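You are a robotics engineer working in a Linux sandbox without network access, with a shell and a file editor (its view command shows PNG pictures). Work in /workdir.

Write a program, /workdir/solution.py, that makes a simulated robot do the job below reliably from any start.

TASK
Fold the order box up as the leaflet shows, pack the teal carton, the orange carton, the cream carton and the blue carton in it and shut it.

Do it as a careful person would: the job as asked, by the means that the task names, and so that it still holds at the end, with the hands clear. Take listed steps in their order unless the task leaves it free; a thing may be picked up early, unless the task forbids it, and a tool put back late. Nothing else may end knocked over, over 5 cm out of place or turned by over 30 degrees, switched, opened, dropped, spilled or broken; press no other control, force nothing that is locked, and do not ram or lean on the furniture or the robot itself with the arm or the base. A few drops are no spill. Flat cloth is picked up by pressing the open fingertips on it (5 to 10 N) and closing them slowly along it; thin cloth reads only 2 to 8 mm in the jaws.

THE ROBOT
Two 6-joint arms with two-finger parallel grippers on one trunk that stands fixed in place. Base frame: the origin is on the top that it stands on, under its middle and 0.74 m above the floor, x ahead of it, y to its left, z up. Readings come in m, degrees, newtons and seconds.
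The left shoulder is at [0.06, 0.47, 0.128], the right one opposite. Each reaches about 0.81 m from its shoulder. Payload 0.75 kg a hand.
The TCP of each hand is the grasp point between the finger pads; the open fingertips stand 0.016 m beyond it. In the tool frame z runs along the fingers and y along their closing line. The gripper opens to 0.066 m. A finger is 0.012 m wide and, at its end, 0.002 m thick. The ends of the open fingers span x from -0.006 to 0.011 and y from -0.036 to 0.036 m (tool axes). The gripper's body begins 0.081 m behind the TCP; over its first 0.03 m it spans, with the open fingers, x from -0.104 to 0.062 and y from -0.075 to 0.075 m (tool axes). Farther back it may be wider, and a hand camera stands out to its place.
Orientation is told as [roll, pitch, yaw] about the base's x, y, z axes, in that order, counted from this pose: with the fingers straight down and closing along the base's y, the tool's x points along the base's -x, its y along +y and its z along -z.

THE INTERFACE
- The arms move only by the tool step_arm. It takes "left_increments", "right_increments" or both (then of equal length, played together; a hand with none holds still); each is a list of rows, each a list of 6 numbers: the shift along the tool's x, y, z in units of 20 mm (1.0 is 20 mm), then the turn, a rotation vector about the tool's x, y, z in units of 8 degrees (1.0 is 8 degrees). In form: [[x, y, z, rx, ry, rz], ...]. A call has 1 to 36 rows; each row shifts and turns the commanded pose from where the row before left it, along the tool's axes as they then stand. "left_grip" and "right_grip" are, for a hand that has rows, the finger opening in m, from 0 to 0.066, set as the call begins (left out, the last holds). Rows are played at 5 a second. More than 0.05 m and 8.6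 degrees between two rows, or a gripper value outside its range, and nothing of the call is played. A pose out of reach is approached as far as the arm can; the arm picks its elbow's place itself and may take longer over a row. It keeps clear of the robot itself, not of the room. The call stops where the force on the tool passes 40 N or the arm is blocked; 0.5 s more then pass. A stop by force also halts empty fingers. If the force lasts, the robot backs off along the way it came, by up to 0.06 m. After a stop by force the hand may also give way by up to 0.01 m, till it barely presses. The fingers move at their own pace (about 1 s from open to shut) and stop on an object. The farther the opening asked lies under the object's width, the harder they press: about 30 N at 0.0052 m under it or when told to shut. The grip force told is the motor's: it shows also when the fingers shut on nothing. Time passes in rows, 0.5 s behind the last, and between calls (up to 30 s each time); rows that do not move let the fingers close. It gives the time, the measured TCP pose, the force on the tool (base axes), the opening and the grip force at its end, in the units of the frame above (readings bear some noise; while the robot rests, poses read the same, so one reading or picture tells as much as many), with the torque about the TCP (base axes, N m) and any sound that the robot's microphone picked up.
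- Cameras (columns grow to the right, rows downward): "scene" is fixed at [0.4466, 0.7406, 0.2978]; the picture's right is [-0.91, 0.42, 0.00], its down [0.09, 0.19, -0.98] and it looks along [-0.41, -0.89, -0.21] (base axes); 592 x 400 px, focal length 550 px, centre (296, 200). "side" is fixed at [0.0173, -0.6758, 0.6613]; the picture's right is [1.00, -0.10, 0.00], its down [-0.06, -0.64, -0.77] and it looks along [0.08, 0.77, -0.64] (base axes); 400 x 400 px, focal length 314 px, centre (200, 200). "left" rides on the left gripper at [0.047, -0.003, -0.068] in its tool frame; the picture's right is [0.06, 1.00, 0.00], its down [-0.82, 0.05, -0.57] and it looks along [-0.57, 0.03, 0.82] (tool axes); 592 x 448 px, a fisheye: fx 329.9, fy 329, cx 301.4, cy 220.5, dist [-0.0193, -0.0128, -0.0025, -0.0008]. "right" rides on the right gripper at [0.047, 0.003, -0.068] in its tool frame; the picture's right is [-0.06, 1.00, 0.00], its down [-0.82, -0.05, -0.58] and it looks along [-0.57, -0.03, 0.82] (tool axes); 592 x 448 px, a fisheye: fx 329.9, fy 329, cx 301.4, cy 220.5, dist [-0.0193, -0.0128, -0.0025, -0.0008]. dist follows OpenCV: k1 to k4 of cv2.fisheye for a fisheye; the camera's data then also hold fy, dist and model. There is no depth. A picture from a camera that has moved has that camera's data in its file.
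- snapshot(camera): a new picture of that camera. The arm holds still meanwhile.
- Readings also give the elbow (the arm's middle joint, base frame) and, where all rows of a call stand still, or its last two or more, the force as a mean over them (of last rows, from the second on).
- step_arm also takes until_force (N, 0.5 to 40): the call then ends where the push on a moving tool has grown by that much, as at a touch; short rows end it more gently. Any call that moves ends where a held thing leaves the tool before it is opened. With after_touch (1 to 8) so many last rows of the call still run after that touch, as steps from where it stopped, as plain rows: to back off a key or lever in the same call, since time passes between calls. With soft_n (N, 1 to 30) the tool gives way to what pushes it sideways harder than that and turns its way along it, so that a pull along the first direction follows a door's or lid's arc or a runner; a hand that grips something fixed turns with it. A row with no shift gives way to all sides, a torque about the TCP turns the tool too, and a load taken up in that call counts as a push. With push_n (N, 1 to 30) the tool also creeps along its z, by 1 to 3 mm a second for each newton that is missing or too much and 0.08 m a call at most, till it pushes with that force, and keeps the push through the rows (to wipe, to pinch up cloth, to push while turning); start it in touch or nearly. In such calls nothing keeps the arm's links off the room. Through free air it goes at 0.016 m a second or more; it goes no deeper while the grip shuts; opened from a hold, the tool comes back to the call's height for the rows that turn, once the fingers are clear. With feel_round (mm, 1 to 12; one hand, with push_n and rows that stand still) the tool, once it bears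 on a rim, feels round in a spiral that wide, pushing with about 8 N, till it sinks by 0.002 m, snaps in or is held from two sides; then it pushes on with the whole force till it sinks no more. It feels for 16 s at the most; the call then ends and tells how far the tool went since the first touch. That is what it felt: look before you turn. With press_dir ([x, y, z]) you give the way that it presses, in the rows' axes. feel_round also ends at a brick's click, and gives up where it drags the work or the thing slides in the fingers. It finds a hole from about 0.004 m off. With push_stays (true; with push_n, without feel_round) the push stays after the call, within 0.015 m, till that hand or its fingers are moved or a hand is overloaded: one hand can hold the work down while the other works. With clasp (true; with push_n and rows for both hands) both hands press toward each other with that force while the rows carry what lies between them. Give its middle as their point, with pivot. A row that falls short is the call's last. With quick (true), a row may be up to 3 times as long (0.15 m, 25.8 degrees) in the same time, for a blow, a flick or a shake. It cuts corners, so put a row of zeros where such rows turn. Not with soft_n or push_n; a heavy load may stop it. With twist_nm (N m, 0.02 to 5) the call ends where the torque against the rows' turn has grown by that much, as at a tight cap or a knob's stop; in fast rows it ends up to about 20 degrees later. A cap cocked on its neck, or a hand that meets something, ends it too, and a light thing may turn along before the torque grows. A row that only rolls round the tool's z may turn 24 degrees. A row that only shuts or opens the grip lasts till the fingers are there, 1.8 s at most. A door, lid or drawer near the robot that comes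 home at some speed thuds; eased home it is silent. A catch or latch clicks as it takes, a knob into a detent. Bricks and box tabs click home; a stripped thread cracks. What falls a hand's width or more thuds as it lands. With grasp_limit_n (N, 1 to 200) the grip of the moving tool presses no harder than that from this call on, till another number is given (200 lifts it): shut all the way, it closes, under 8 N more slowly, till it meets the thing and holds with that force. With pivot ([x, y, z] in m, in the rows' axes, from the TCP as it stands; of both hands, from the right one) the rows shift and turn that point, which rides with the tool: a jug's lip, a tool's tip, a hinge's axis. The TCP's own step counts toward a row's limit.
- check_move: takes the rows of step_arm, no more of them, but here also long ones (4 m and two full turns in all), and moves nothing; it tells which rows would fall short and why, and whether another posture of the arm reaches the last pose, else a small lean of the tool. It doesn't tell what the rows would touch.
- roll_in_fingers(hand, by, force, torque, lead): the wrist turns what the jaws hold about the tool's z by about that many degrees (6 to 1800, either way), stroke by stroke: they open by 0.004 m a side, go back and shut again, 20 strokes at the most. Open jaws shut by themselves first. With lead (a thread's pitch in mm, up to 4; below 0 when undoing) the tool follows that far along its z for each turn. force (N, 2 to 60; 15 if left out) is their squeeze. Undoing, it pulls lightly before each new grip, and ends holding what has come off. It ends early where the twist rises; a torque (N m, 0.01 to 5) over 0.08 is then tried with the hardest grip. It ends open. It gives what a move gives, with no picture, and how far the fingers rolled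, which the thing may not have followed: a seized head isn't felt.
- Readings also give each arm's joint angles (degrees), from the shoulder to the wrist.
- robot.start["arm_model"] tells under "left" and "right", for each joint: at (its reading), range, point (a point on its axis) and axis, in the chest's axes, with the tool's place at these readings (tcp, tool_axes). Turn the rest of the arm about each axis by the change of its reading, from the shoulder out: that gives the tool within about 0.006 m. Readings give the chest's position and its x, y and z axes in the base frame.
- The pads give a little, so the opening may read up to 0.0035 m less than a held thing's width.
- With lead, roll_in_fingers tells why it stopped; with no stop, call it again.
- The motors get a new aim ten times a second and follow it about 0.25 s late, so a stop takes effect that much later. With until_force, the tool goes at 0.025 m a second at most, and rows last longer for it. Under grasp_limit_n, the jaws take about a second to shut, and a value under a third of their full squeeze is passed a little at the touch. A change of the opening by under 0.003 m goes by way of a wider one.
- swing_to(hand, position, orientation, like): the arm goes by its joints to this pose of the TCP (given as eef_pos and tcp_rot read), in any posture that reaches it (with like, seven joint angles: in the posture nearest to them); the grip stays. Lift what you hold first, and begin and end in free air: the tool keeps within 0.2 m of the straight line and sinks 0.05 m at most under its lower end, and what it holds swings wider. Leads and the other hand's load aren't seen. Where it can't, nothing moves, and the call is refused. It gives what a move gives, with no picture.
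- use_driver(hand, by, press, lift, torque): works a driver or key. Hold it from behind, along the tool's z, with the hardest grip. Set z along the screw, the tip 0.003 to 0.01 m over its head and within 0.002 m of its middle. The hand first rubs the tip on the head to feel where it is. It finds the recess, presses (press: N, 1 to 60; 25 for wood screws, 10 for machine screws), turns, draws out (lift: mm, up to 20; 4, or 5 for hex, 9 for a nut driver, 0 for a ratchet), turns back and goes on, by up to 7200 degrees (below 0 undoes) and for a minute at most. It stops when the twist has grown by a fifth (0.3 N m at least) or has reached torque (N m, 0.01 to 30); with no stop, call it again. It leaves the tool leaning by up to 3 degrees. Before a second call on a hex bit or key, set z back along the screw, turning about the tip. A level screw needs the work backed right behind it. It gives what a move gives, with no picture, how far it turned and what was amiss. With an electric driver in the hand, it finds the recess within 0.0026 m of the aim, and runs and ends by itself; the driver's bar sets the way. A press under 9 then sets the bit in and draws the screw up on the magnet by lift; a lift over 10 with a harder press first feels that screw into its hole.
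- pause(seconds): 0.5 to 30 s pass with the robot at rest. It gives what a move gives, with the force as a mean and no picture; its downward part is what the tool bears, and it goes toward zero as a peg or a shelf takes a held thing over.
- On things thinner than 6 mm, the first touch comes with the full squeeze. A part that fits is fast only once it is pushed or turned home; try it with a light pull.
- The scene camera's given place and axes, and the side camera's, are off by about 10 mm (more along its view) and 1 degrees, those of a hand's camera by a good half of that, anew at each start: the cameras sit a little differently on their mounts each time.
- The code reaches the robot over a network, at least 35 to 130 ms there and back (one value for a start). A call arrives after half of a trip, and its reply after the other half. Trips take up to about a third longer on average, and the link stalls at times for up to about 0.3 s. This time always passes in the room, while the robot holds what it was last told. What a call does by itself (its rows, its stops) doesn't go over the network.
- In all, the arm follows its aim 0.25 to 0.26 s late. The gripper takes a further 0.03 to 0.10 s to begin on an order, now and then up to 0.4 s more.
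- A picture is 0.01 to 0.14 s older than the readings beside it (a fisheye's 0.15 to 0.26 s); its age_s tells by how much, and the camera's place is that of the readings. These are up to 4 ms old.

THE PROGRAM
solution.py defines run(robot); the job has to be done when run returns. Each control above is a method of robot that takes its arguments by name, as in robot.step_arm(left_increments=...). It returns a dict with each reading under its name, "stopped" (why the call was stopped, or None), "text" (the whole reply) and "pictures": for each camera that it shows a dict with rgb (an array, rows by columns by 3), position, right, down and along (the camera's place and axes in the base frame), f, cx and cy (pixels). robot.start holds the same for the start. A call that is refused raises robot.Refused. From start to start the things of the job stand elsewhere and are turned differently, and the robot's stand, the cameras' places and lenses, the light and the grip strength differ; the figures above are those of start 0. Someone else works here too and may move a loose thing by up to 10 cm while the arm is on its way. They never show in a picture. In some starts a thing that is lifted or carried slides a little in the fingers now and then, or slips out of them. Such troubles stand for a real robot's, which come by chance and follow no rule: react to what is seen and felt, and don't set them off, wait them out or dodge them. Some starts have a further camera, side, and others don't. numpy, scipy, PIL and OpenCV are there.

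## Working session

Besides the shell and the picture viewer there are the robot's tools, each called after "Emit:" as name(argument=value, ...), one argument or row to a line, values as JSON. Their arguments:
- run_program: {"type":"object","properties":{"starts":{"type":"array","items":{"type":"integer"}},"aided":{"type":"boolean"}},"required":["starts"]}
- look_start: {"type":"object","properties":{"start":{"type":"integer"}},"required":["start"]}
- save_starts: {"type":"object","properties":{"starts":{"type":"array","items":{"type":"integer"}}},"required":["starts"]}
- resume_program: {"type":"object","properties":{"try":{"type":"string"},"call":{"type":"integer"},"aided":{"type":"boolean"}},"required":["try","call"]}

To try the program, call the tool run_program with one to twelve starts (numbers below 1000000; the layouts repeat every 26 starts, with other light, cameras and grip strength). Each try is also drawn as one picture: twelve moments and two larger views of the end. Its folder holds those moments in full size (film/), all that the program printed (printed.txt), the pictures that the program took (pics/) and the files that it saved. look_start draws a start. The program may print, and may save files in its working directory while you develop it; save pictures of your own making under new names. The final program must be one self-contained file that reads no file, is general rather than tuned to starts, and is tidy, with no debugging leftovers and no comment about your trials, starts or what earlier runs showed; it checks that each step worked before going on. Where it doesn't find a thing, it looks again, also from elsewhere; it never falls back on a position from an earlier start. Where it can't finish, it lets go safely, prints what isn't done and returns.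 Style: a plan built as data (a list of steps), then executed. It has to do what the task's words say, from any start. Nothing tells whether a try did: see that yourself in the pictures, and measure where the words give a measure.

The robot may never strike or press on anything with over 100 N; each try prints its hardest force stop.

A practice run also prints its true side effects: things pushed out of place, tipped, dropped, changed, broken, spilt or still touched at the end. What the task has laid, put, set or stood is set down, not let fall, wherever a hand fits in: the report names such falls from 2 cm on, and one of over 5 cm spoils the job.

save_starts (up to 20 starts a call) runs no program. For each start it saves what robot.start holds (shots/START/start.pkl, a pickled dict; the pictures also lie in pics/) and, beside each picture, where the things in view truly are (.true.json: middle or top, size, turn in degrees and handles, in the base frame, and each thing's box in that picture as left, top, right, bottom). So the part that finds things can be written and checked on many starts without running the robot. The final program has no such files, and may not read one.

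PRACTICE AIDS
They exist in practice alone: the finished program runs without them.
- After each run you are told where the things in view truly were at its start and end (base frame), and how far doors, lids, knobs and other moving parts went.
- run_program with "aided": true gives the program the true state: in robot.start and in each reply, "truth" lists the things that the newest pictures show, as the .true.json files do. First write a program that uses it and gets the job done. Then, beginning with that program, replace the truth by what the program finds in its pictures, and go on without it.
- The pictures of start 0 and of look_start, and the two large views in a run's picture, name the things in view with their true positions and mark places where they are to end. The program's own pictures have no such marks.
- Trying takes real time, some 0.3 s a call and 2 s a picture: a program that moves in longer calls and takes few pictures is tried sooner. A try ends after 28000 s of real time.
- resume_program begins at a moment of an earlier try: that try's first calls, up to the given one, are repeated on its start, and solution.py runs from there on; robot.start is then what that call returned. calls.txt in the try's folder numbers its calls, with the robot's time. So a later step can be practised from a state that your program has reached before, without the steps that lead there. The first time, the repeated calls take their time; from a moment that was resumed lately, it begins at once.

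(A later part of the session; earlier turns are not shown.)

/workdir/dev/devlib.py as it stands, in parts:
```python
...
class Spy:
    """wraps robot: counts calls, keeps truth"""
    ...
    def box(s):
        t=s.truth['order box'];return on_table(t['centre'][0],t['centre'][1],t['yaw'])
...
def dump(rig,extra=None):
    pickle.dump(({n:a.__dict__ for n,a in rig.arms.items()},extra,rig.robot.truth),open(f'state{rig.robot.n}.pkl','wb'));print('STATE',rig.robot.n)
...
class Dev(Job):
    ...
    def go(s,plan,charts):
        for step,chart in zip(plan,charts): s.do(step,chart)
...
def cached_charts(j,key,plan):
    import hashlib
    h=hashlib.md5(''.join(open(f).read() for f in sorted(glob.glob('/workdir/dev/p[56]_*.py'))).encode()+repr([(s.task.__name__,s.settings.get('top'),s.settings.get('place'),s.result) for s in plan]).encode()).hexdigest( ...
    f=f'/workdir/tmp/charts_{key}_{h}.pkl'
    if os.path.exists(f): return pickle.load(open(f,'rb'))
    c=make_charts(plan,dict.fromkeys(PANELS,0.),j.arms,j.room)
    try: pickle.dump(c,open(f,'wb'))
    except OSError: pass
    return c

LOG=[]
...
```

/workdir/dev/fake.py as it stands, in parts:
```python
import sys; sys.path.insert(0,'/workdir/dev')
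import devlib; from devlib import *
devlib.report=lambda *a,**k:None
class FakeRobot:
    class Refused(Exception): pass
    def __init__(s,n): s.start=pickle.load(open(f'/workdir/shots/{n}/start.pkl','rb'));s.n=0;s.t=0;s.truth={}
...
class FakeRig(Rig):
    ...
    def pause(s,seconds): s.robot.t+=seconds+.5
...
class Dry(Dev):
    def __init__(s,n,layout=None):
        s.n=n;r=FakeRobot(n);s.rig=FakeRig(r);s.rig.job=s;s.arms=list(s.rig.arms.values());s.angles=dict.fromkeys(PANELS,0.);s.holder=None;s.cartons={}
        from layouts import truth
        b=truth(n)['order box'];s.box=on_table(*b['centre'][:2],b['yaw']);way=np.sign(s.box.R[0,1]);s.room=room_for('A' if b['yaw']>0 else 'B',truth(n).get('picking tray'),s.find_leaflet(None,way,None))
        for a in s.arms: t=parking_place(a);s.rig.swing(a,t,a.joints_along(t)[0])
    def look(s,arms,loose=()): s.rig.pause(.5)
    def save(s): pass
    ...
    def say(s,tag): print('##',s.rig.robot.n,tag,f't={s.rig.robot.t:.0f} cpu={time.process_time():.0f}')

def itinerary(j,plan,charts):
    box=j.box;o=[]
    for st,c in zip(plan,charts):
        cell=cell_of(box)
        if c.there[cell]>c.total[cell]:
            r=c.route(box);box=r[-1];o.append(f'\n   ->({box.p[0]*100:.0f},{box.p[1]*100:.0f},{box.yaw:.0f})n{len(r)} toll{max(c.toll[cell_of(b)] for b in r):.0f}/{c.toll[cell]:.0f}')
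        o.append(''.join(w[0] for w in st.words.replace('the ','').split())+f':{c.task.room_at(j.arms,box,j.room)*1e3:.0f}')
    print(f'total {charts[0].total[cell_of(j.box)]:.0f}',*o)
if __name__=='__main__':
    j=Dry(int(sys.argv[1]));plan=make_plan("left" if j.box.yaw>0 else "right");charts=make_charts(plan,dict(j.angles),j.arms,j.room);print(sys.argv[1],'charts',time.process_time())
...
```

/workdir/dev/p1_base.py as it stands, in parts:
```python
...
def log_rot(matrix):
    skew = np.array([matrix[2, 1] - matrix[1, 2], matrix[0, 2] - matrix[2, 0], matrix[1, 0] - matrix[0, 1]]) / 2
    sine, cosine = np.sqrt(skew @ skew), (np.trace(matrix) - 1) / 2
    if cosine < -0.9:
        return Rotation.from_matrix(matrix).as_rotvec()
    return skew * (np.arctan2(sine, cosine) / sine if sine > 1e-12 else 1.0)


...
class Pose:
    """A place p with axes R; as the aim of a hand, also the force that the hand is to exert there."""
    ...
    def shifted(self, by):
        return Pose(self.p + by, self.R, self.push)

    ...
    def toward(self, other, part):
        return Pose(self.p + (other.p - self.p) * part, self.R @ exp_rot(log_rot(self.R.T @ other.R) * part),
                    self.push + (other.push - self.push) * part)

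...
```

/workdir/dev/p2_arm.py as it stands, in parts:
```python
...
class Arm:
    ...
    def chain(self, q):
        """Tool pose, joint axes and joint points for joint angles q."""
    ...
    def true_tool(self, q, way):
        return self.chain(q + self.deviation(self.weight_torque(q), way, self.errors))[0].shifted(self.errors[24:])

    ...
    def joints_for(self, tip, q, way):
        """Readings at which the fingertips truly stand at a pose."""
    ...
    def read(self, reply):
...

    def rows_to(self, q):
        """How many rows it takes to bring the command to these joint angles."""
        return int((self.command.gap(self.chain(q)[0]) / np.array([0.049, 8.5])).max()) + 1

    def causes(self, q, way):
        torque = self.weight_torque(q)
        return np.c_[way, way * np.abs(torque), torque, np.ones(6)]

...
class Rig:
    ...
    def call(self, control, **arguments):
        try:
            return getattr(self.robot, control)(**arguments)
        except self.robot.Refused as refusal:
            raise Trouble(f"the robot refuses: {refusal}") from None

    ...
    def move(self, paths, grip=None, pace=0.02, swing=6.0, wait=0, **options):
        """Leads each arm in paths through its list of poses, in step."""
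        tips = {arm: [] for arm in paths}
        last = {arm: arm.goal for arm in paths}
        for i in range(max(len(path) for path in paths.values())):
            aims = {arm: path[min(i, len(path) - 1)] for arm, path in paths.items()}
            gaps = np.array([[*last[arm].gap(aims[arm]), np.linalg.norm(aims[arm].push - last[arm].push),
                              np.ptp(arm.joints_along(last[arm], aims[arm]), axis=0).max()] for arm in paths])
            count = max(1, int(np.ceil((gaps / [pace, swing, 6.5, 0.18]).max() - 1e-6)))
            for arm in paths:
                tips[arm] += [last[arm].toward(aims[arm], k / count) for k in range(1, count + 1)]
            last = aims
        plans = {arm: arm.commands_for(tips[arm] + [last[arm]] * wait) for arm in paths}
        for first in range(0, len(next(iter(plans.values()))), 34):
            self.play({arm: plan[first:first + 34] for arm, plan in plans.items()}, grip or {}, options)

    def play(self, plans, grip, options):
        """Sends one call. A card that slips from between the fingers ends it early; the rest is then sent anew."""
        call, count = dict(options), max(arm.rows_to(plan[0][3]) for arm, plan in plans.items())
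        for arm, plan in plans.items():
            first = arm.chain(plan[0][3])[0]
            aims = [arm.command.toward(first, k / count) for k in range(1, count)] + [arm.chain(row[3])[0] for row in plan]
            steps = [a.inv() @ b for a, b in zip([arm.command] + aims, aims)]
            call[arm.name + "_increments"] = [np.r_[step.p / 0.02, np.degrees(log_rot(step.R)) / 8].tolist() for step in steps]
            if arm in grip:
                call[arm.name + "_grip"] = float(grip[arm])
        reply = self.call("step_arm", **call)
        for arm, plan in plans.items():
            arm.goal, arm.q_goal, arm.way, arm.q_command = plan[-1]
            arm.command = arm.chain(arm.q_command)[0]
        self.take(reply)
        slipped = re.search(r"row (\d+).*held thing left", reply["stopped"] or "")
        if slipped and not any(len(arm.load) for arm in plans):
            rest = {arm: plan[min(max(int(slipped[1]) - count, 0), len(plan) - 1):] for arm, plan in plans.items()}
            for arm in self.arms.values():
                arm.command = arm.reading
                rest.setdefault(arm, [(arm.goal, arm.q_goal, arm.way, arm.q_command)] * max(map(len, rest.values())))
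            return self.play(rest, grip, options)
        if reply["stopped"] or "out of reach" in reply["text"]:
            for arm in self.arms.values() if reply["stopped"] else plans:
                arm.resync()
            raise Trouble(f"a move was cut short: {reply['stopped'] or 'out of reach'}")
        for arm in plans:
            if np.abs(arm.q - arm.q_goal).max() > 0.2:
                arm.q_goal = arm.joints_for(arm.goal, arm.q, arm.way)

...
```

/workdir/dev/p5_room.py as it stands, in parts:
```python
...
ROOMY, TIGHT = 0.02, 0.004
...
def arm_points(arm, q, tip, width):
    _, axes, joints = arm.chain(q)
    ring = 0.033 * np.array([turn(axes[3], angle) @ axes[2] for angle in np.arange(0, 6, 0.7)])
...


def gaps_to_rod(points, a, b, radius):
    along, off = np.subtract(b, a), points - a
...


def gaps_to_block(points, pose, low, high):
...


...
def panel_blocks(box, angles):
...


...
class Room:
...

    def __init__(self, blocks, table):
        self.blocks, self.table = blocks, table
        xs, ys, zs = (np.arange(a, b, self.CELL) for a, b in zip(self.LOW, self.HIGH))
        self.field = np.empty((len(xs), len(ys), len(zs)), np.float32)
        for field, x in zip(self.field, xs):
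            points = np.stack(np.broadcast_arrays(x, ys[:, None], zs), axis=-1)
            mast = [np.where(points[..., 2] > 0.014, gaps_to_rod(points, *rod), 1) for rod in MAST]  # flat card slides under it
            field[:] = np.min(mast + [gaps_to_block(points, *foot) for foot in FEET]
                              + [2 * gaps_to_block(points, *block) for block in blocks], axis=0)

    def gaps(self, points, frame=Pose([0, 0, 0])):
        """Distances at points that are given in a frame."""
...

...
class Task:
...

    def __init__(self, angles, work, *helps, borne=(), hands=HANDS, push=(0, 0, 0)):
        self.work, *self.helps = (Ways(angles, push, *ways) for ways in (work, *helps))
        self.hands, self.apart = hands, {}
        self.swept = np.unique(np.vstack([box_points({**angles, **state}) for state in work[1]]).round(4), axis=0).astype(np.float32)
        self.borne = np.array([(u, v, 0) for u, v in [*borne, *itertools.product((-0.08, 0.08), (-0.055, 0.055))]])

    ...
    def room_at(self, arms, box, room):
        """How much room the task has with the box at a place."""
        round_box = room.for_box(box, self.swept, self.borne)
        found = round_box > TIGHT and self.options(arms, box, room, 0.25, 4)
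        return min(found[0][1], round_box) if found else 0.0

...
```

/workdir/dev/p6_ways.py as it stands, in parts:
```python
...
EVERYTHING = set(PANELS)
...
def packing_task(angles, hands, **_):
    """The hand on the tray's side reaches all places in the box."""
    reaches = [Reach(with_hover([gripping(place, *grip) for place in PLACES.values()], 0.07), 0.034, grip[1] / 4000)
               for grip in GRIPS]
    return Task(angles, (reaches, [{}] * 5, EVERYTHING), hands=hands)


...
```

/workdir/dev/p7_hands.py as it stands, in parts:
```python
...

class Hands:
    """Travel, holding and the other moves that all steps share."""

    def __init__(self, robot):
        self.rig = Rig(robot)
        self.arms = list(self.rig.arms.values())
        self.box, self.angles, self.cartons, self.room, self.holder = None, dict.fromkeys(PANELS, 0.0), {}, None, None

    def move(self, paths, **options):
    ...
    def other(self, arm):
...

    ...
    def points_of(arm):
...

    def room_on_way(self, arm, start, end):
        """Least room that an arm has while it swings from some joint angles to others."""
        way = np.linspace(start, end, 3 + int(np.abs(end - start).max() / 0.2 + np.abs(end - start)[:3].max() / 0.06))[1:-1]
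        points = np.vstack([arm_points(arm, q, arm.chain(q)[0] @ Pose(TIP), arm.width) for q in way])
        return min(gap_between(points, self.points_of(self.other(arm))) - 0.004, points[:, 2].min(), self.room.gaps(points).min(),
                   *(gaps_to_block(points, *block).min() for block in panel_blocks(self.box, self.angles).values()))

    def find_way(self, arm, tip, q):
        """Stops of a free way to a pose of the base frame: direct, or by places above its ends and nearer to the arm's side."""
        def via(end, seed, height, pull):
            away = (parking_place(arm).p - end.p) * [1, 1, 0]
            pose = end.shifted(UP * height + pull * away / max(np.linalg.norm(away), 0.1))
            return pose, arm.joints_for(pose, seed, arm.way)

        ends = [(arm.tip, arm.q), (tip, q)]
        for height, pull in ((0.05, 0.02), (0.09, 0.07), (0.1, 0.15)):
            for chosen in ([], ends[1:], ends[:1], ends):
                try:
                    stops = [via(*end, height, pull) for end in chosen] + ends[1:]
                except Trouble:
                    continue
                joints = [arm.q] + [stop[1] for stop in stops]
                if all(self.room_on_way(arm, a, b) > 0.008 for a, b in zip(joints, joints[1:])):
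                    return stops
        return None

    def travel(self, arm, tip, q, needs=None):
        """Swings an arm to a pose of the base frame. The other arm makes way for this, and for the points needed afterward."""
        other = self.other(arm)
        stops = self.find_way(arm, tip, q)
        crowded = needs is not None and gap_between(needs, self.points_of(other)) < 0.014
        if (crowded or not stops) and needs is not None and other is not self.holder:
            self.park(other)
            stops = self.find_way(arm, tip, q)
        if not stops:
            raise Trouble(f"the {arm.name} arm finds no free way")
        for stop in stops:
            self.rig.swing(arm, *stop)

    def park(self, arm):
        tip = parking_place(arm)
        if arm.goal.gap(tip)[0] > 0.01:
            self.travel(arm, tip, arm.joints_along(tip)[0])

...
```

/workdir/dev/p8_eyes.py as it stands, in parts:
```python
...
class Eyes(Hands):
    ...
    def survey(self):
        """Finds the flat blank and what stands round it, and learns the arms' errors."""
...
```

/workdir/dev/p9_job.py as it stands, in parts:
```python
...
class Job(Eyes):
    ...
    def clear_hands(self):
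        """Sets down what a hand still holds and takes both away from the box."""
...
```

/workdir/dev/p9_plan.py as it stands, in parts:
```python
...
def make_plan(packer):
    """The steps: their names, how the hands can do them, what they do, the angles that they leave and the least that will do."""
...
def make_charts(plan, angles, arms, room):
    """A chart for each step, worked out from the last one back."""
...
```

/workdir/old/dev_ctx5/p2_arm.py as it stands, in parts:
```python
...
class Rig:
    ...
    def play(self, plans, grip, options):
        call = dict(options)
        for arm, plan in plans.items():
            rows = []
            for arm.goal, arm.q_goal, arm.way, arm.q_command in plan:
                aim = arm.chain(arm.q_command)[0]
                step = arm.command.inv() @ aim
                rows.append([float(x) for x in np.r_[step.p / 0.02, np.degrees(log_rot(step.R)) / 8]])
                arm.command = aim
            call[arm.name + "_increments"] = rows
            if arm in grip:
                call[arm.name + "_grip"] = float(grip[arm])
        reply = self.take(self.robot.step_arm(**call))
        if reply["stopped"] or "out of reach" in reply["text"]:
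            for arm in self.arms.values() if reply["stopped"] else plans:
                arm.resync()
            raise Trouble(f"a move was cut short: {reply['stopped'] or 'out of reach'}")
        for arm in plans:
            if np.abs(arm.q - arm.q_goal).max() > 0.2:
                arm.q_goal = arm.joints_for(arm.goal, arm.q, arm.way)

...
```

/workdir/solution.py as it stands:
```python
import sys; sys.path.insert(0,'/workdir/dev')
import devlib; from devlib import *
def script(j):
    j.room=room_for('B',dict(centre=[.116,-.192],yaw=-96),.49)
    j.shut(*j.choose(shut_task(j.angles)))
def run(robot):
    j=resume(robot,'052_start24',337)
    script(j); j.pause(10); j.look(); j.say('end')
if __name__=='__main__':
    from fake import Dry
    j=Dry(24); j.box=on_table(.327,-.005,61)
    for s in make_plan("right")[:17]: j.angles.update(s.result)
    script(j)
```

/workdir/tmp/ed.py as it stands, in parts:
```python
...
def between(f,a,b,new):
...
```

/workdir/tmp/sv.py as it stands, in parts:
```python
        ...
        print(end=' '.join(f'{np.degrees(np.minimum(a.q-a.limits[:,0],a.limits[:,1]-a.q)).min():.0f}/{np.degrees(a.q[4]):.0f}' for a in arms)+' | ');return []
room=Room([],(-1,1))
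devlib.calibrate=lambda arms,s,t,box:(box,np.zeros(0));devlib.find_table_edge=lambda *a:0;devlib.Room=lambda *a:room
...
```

```bash
cd /workdir; python3 - <<'E'
import sys; sys.path.insert(0,'/workdir/tmp'); from ed import *
f='dev/p7_hands.py'
between(f,'    def room_on_way(','    def travel(','''    def find_way(self, arm, tip, q):
        """Stops of a free way to a pose of the base frame: direct, or by a place above or beside one of its ends or both."""
        blocks, others = panel_blocks(self.box, self.angles).values(), cKDTree(self.points_of(self.other(arm)))

        def room_at(joints):
            points = np.vstack([arm_points(arm, q, arm.true_tool(q, arm.way) @ Pose(TIP), arm.width) for q in joints])
            return min(others.query(points, distance_upper_bound=ROOMY)[0].min() - 0.004, points[:, 2].min(),
                       self.room.gaps(points).min(), *(gaps_to_block(points, *block).min() for block in blocks))

        def is_free(a, b):
            count = 3 + int(np.abs(b - a).max() / 0.2 + np.abs(b - a)[:3].max() / 0.05)
            return room_at(np.linspace(a, b, count)[1:-1]) > wanted

        def places_near(end, seed):
            for detour in DETOURS:
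                with contextlib.suppress(Trouble):
                    joints = arm.joints_for(end.shifted(detour), seed, arm.way)
                    if room_at([joints]) > 0.008 and is_free(seed, joints):
                        yield end.shifted(detour), joints

        wanted = np.clip(0.7 * room_at([arm.q, q]), 0.001, 0.008)
        if is_free(arm.q, q):
            return [(tip, q)]
        outward, inward = [], []
        for first, last in itertools.zip_longest(places_near(arm.tip, arm.q), places_near(tip, q)):
            ways = [[stop] for stop in (last, first) if stop]
            outward += [first] if first else []
            ways += [[stop, last] for stop in outward[-4:] if last] + [[first, stop] for stop in inward[-3:] if first]
            inward += [last] if last else []
            for stops in ways:
                joints = [arm.q] + [stop[1] for stop in stops] + [q]
                if all(is_free(a, b) for a, b in zip(joints[len(stops) - 1:], joints[len(stops):3])):
                    return stops + [(tip, q)]
        return None

''')
sub(f,'''class Hands:''','''DETOURS = sorted((np.array([x * far, y * far, z]) for x, y in itertools.product((0, 1, -1), repeat=2)
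                  for far, z in ((0.04, 0.05), (0.08, 0.08), (0.13, 0.1), (0.05, 0.15))), key=np.linalg.norm)


class Hands:''')
f='dev/p5_room.py'
sub(f,'''    def __init__(self, blocks, table):
        self.blocks, self.table = blocks, table
''','''    def __init__(self, blocks, table):
        self.blocks, self.tray, self.table = blocks, blocks[0][0], table
''')
sub(f,"hands=HANDS, push=(0, 0, 0)):","hands=HANDS, push=(0, 0, 0), fetching=False):")
sub(f,"        self.hands, self.apart = hands, {}\n","        self.hands, self.fetching, self.apart = hands, fetching, {}\n")
sub(f,'''        found = round_box > TIGHT and self.options''','''        if self.fetching:  # the hand has to get at the tray, and from there to the box without climbing over the lid
            high, extent = box @ self.swept[self.swept[:, 2] > 0.06], np.array([0.105, 0.125, 1])
            round_box = min(round_box, gaps_to_block(high, room.tray, -extent, extent).min(),
                            0.01 + gaps_to_rod(high * [1, 1, 0], box.p, room.tray.p, 0).min() / 5)
        found = round_box > TIGHT and self.options''')
f='dev/p6_ways.py'
sub(f,"[{}] * 5, EVERYTHING), hands=hands)","[{}] * 5, EVERYTHING), hands=hands, fetching=True)")
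E
sed -i 's/room=Room(\[\],(-1,1))/room=room_for("A")/' tmp/sv.py
for n in 2 1; do OMP_NUM_THREADS=1 timeout 550 python3 dev/fake.py $n go > tmp/f$n.txt 2>&1 & done; wait; for n in 2 1; do grep -v "use room\|  over\|'room': 0\|carton \[" tmp/f$n.txt | cut -c1-200; done
```

```text
2 charts 129.004078409
total 99 flsu:20 
   ->(16,6,-70)n2 toll0/1 frsu:13 trfei:20 
   ->(26,4,20)n9 toll1/0 trbei:20 tlbei:20 tlfei:20 bfwu:15 riwiis:20 cbw:20 
   ->(34,-6,20)n5 toll0/0 ffu:19 flwu:20 frwu:20 rl:7 ptc:20 poc:20 pcc:20 pbc:20 sl:20
## 15 fold the left side up t=46 cpu=129
   shift [154.  23.] -84 -> [160.  60.] -70 2
## 33 fold the right side up t=99 cpu=129
## 42 turn the right front ear in t=126 cpu=130
   shift [160.  60.] -70 -> [260.  40.] 20 9
## 58 turn the right back ear in t=169 cpu=131
## 68 turn the left back ear in t=199 cpu=131
## 78 turn the left front ear in t=228 cpu=131
## 93 bend the front wall up t=268 cpu=132
  ?? gaps 115 {'hands': 5}
  ?? gaps 116 {'hands': 5}
## 116 roll the inner wall into its slots t=308 cpu=132
## 130 crease the back wall t=339 cpu=133
   shift [260.  40.] 20 -> [340. -60.] 20 5
## 151 fold the flap up t=385 cpu=134
## 165 fold the left wing up t=422 cpu=135
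## 179 fold the right wing up t=460 cpu=135
## 186 raise the lid t=487 cpu=136
## 195 pack the teal carton t=503 cpu=136
## 204 pack the orange carton t=519 cpu=136
## 213 pack the cream carton t=536 cpu=136
## 222 pack the blue carton t=553 cpu=136
## 241 shut the lid t=588 cpu=136
rss 248
1 charts 71.953010032
total 152 flsu:12 
   ->(22,-10,110)n3 toll0/0 frsu:15 trfei:20 trbei:18 tlbei:12 tlfei:20 
   ->(20,-18,40)n7 toll0/0 bfwu:20 
   ->(20,-18,80)n4 toll0/0 riwiis:20 
   ->(4,-18,-70)n15 toll0/0 cbw:20 ffu:20 flwu:20 frwu:20 rl:7 
   ->(16,-10,-160)n9 toll0/0 ptc:19 poc:19 pcc:19 pbc:19 sl:20
## 15 fold the left side up t=46 cpu=72
   shift [170. -95.] 110 -> [ 220. -100.] 110 3
## 33 fold the right side up t=100 cpu=73
## 42 turn the right front ear in t=128 cpu=73
## 52 turn the right back ear in t=159 cpu=74
## 61 turn the left back ear in t=189 cpu=75
## 71 turn the left front ear in t=218 cpu=76
   shift [ 220. -100.] 110 -> [ 200. -180.] 40 7
## 92 bend the front wall up t=273 cpu=76
   shift [ 200. -180.] 40 -> [ 200. -180.] 80 4
## 121 roll the inner wall into its slots t=326 cpu=77
   shift [ 200. -180.] 80 -> [  40. -180.] -70 15
## 139 crease the back wall t=371 cpu=78
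   shift [ 131. -213.] -20 -> [  40. -180.] -70 5
  ?? gaps 144 {'room': -4}
## 159 fold the flap up t=415 cpu=79
## 172 fold the left wing up t=451 cpu=79
## 186 fold the right wing up t=487 cpu=80
## 195 raise the lid t=515 cpu=80
   shift [  40. -180.] -70 -> [ 160. -100.] -160 9
## 212 pack the teal carton t=549 cpu=80
## 221 pack the orange carton t=565 cpu=80
  ?? row too long 0.05355996785879066 2.327791954400768
## 232 pack the cream carton t=585 cpu=82
## 244 pack the blue carton t=606 cpu=82
## 262 shut the lid t=642 cpu=82
rss 248
```

```bash
cd /workdir; python3 - <<'E'
import sys; sys.path.insert(0,'/workdir/tmp'); from ed import *
f='dev/p2_arm.py'
between(f,'    def rows_to(','    def causes(','')
between(f,'        call, count = dict(options)','            if arm in grip:','''        call = dict(options)
        runs = {arm: [arm.command] + [arm.chain(row[3])[0] for row in plan] for arm, plan in plans.items()}
        gaps = np.array([[a.gap(b) for a, b in zip(run, run[1:])] for run in runs.values()])
        counts = (gaps / [0.049, 8.5]).max(axis=(0, 2)).astype(int) + 1
        for arm, run in runs.items():
            aims = [a.toward(b, k / count) for a, b, count in zip(run, run[1:], counts) for k in range(count)] + run[-1:]
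            steps = [a.inv() @ b for a, b in zip(aims, aims[1:])]
            call[arm.name + "_increments"] = [np.r_[step.p / 0.02, np.degrees(log_rot(step.R)) / 8].tolist() for step in steps]
''')
sub(f,'''            arm.goal, arm.q_goal, arm.way, arm.q_command = plan[-1]
            arm.command = arm.chain(arm.q_command)[0]
''','''            arm.command, (arm.goal, arm.q_goal, arm.way, arm.q_command) = runs[arm][-1], plan[-1]
''')
sub(f,'''            rest = {arm: plan[min(max(int(slipped[1]) - count, 0), len(plan) - 1):] for arm, plan in plans.items()}
''','''            rest = {arm: plan[np.searchsorted(np.cumsum(counts[:-1]), int(slipped[1])):] for arm, plan in plans.items()}
''')
sub(f,"len(next(iter(plans.values()))), 34):","len(next(iter(plans.values()))), 32):")
sub(f,"plan[first:first + 34]","plan[first:first + 32]")
open('dev/devlib.py','a').write('''
def dev_run(robot,cls=None,stop=None):
    j=(cls or Dev)(Spy(robot))
    try:
        j.survey();j.say('survey');j.save()
        for a in j.arms: print('  ',np.degrees(a.errors[:6]),a.errors[6:9]*1e3,np.degrees(a.errors[9:12]),a.errors[24:]*1e3)
        if stop==0: return
        plan=make_plan(j.packer);charts=make_charts(plan,dict(j.angles),j.arms,j.room)
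        itinerary(j,plan,charts)
        j.go(plan[:stop],charts)
    except Trouble as e: print('GAVE UP',e)
    finally: pickle.dump(LOG,open('log.pkl','wb'))
    j.clear_hands();j.rig.pause(5);j.look(j.arms);j.say('END')
''')
s=open('dev/fake.py').read();i=s.index('def itinerary');k=s.index("if __name__")
open('dev/devlib.py','a').write(s[i:k]);open('dev/fake.py','w').write(s[:i]+s[k:])
open('solution.py','w').write('''import sys; sys.path.insert(0,'/workdir/dev')
import devlib
def run(robot): devlib.dev_run(robot)
''')
E
sed -n '/def play/,/def swing_to/p' dev/p2_arm.py
```

```text
    def play(self, plans, grip, options):
        """Sends one call. A card that slips from between the fingers ends it early; the rest is then sent anew."""
        call = dict(options)
        runs = {arm: [arm.command] + [arm.chain(row[3])[0] for row in plan] for arm, plan in plans.items()}
        gaps = np.array([[a.gap(b) for a, b in zip(run, run[1:])] for run in runs.values()])
        counts = (gaps / [0.049, 8.5]).max(axis=(0, 2)).astype(int) + 1
        for arm, run in runs.items():
            aims = [a.toward(b, k / count) for a, b, count in zip(run, run[1:], counts) for k in range(count)] + run[-1:]
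            steps = [a.inv() @ b for a, b in zip(aims, aims[1:])]
            call[arm.name + "_increments"] = [np.r_[step.p / 0.02, np.degrees(log_rot(step.R)) / 8].tolist() for step in steps]
            if arm in grip:
                call[arm.name + "_grip"] = float(grip[arm])
        reply = self.call("step_arm", **call)
        for arm, plan in plans.items():
            arm.command, (arm.goal, arm.q_goal, arm.way, arm.q_command) = runs[arm][-1], plan[-1]
        self.take(reply)
        slipped = re.search(r"row (\d+).*held thing left", reply["stopped"] or "")
        if slipped and not any(len(arm.load) for arm in plans):
            rest = {arm: plan[np.searchsorted(np.cumsum(counts[:-1]), int(slipped[1])):] for arm, plan in plans.items()}
            for arm in self.arms.values():
                arm.command = arm.reading
                rest.setdefault(arm, [(arm.goal, arm.q_goal, arm.way, arm.q_command)] * max(map(len, rest.values())))
            return self.play(rest, grip, options)
        if reply["stopped"] or "out of reach" in reply["text"]:
            for arm in self.arms.values() if reply["stopped"] else plans:
                arm.resync()
            raise Trouble(f"a move was cut short: {reply['stopped'] or 'out of reach'}")
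        for arm in plans:
            if np.abs(arm.q - arm.q_goal).max() > 0.2:
                arm.q_goal = arm.joints_for(arm.goal, arm.q, arm.way)

    def swing_to(self, arm, command):
```

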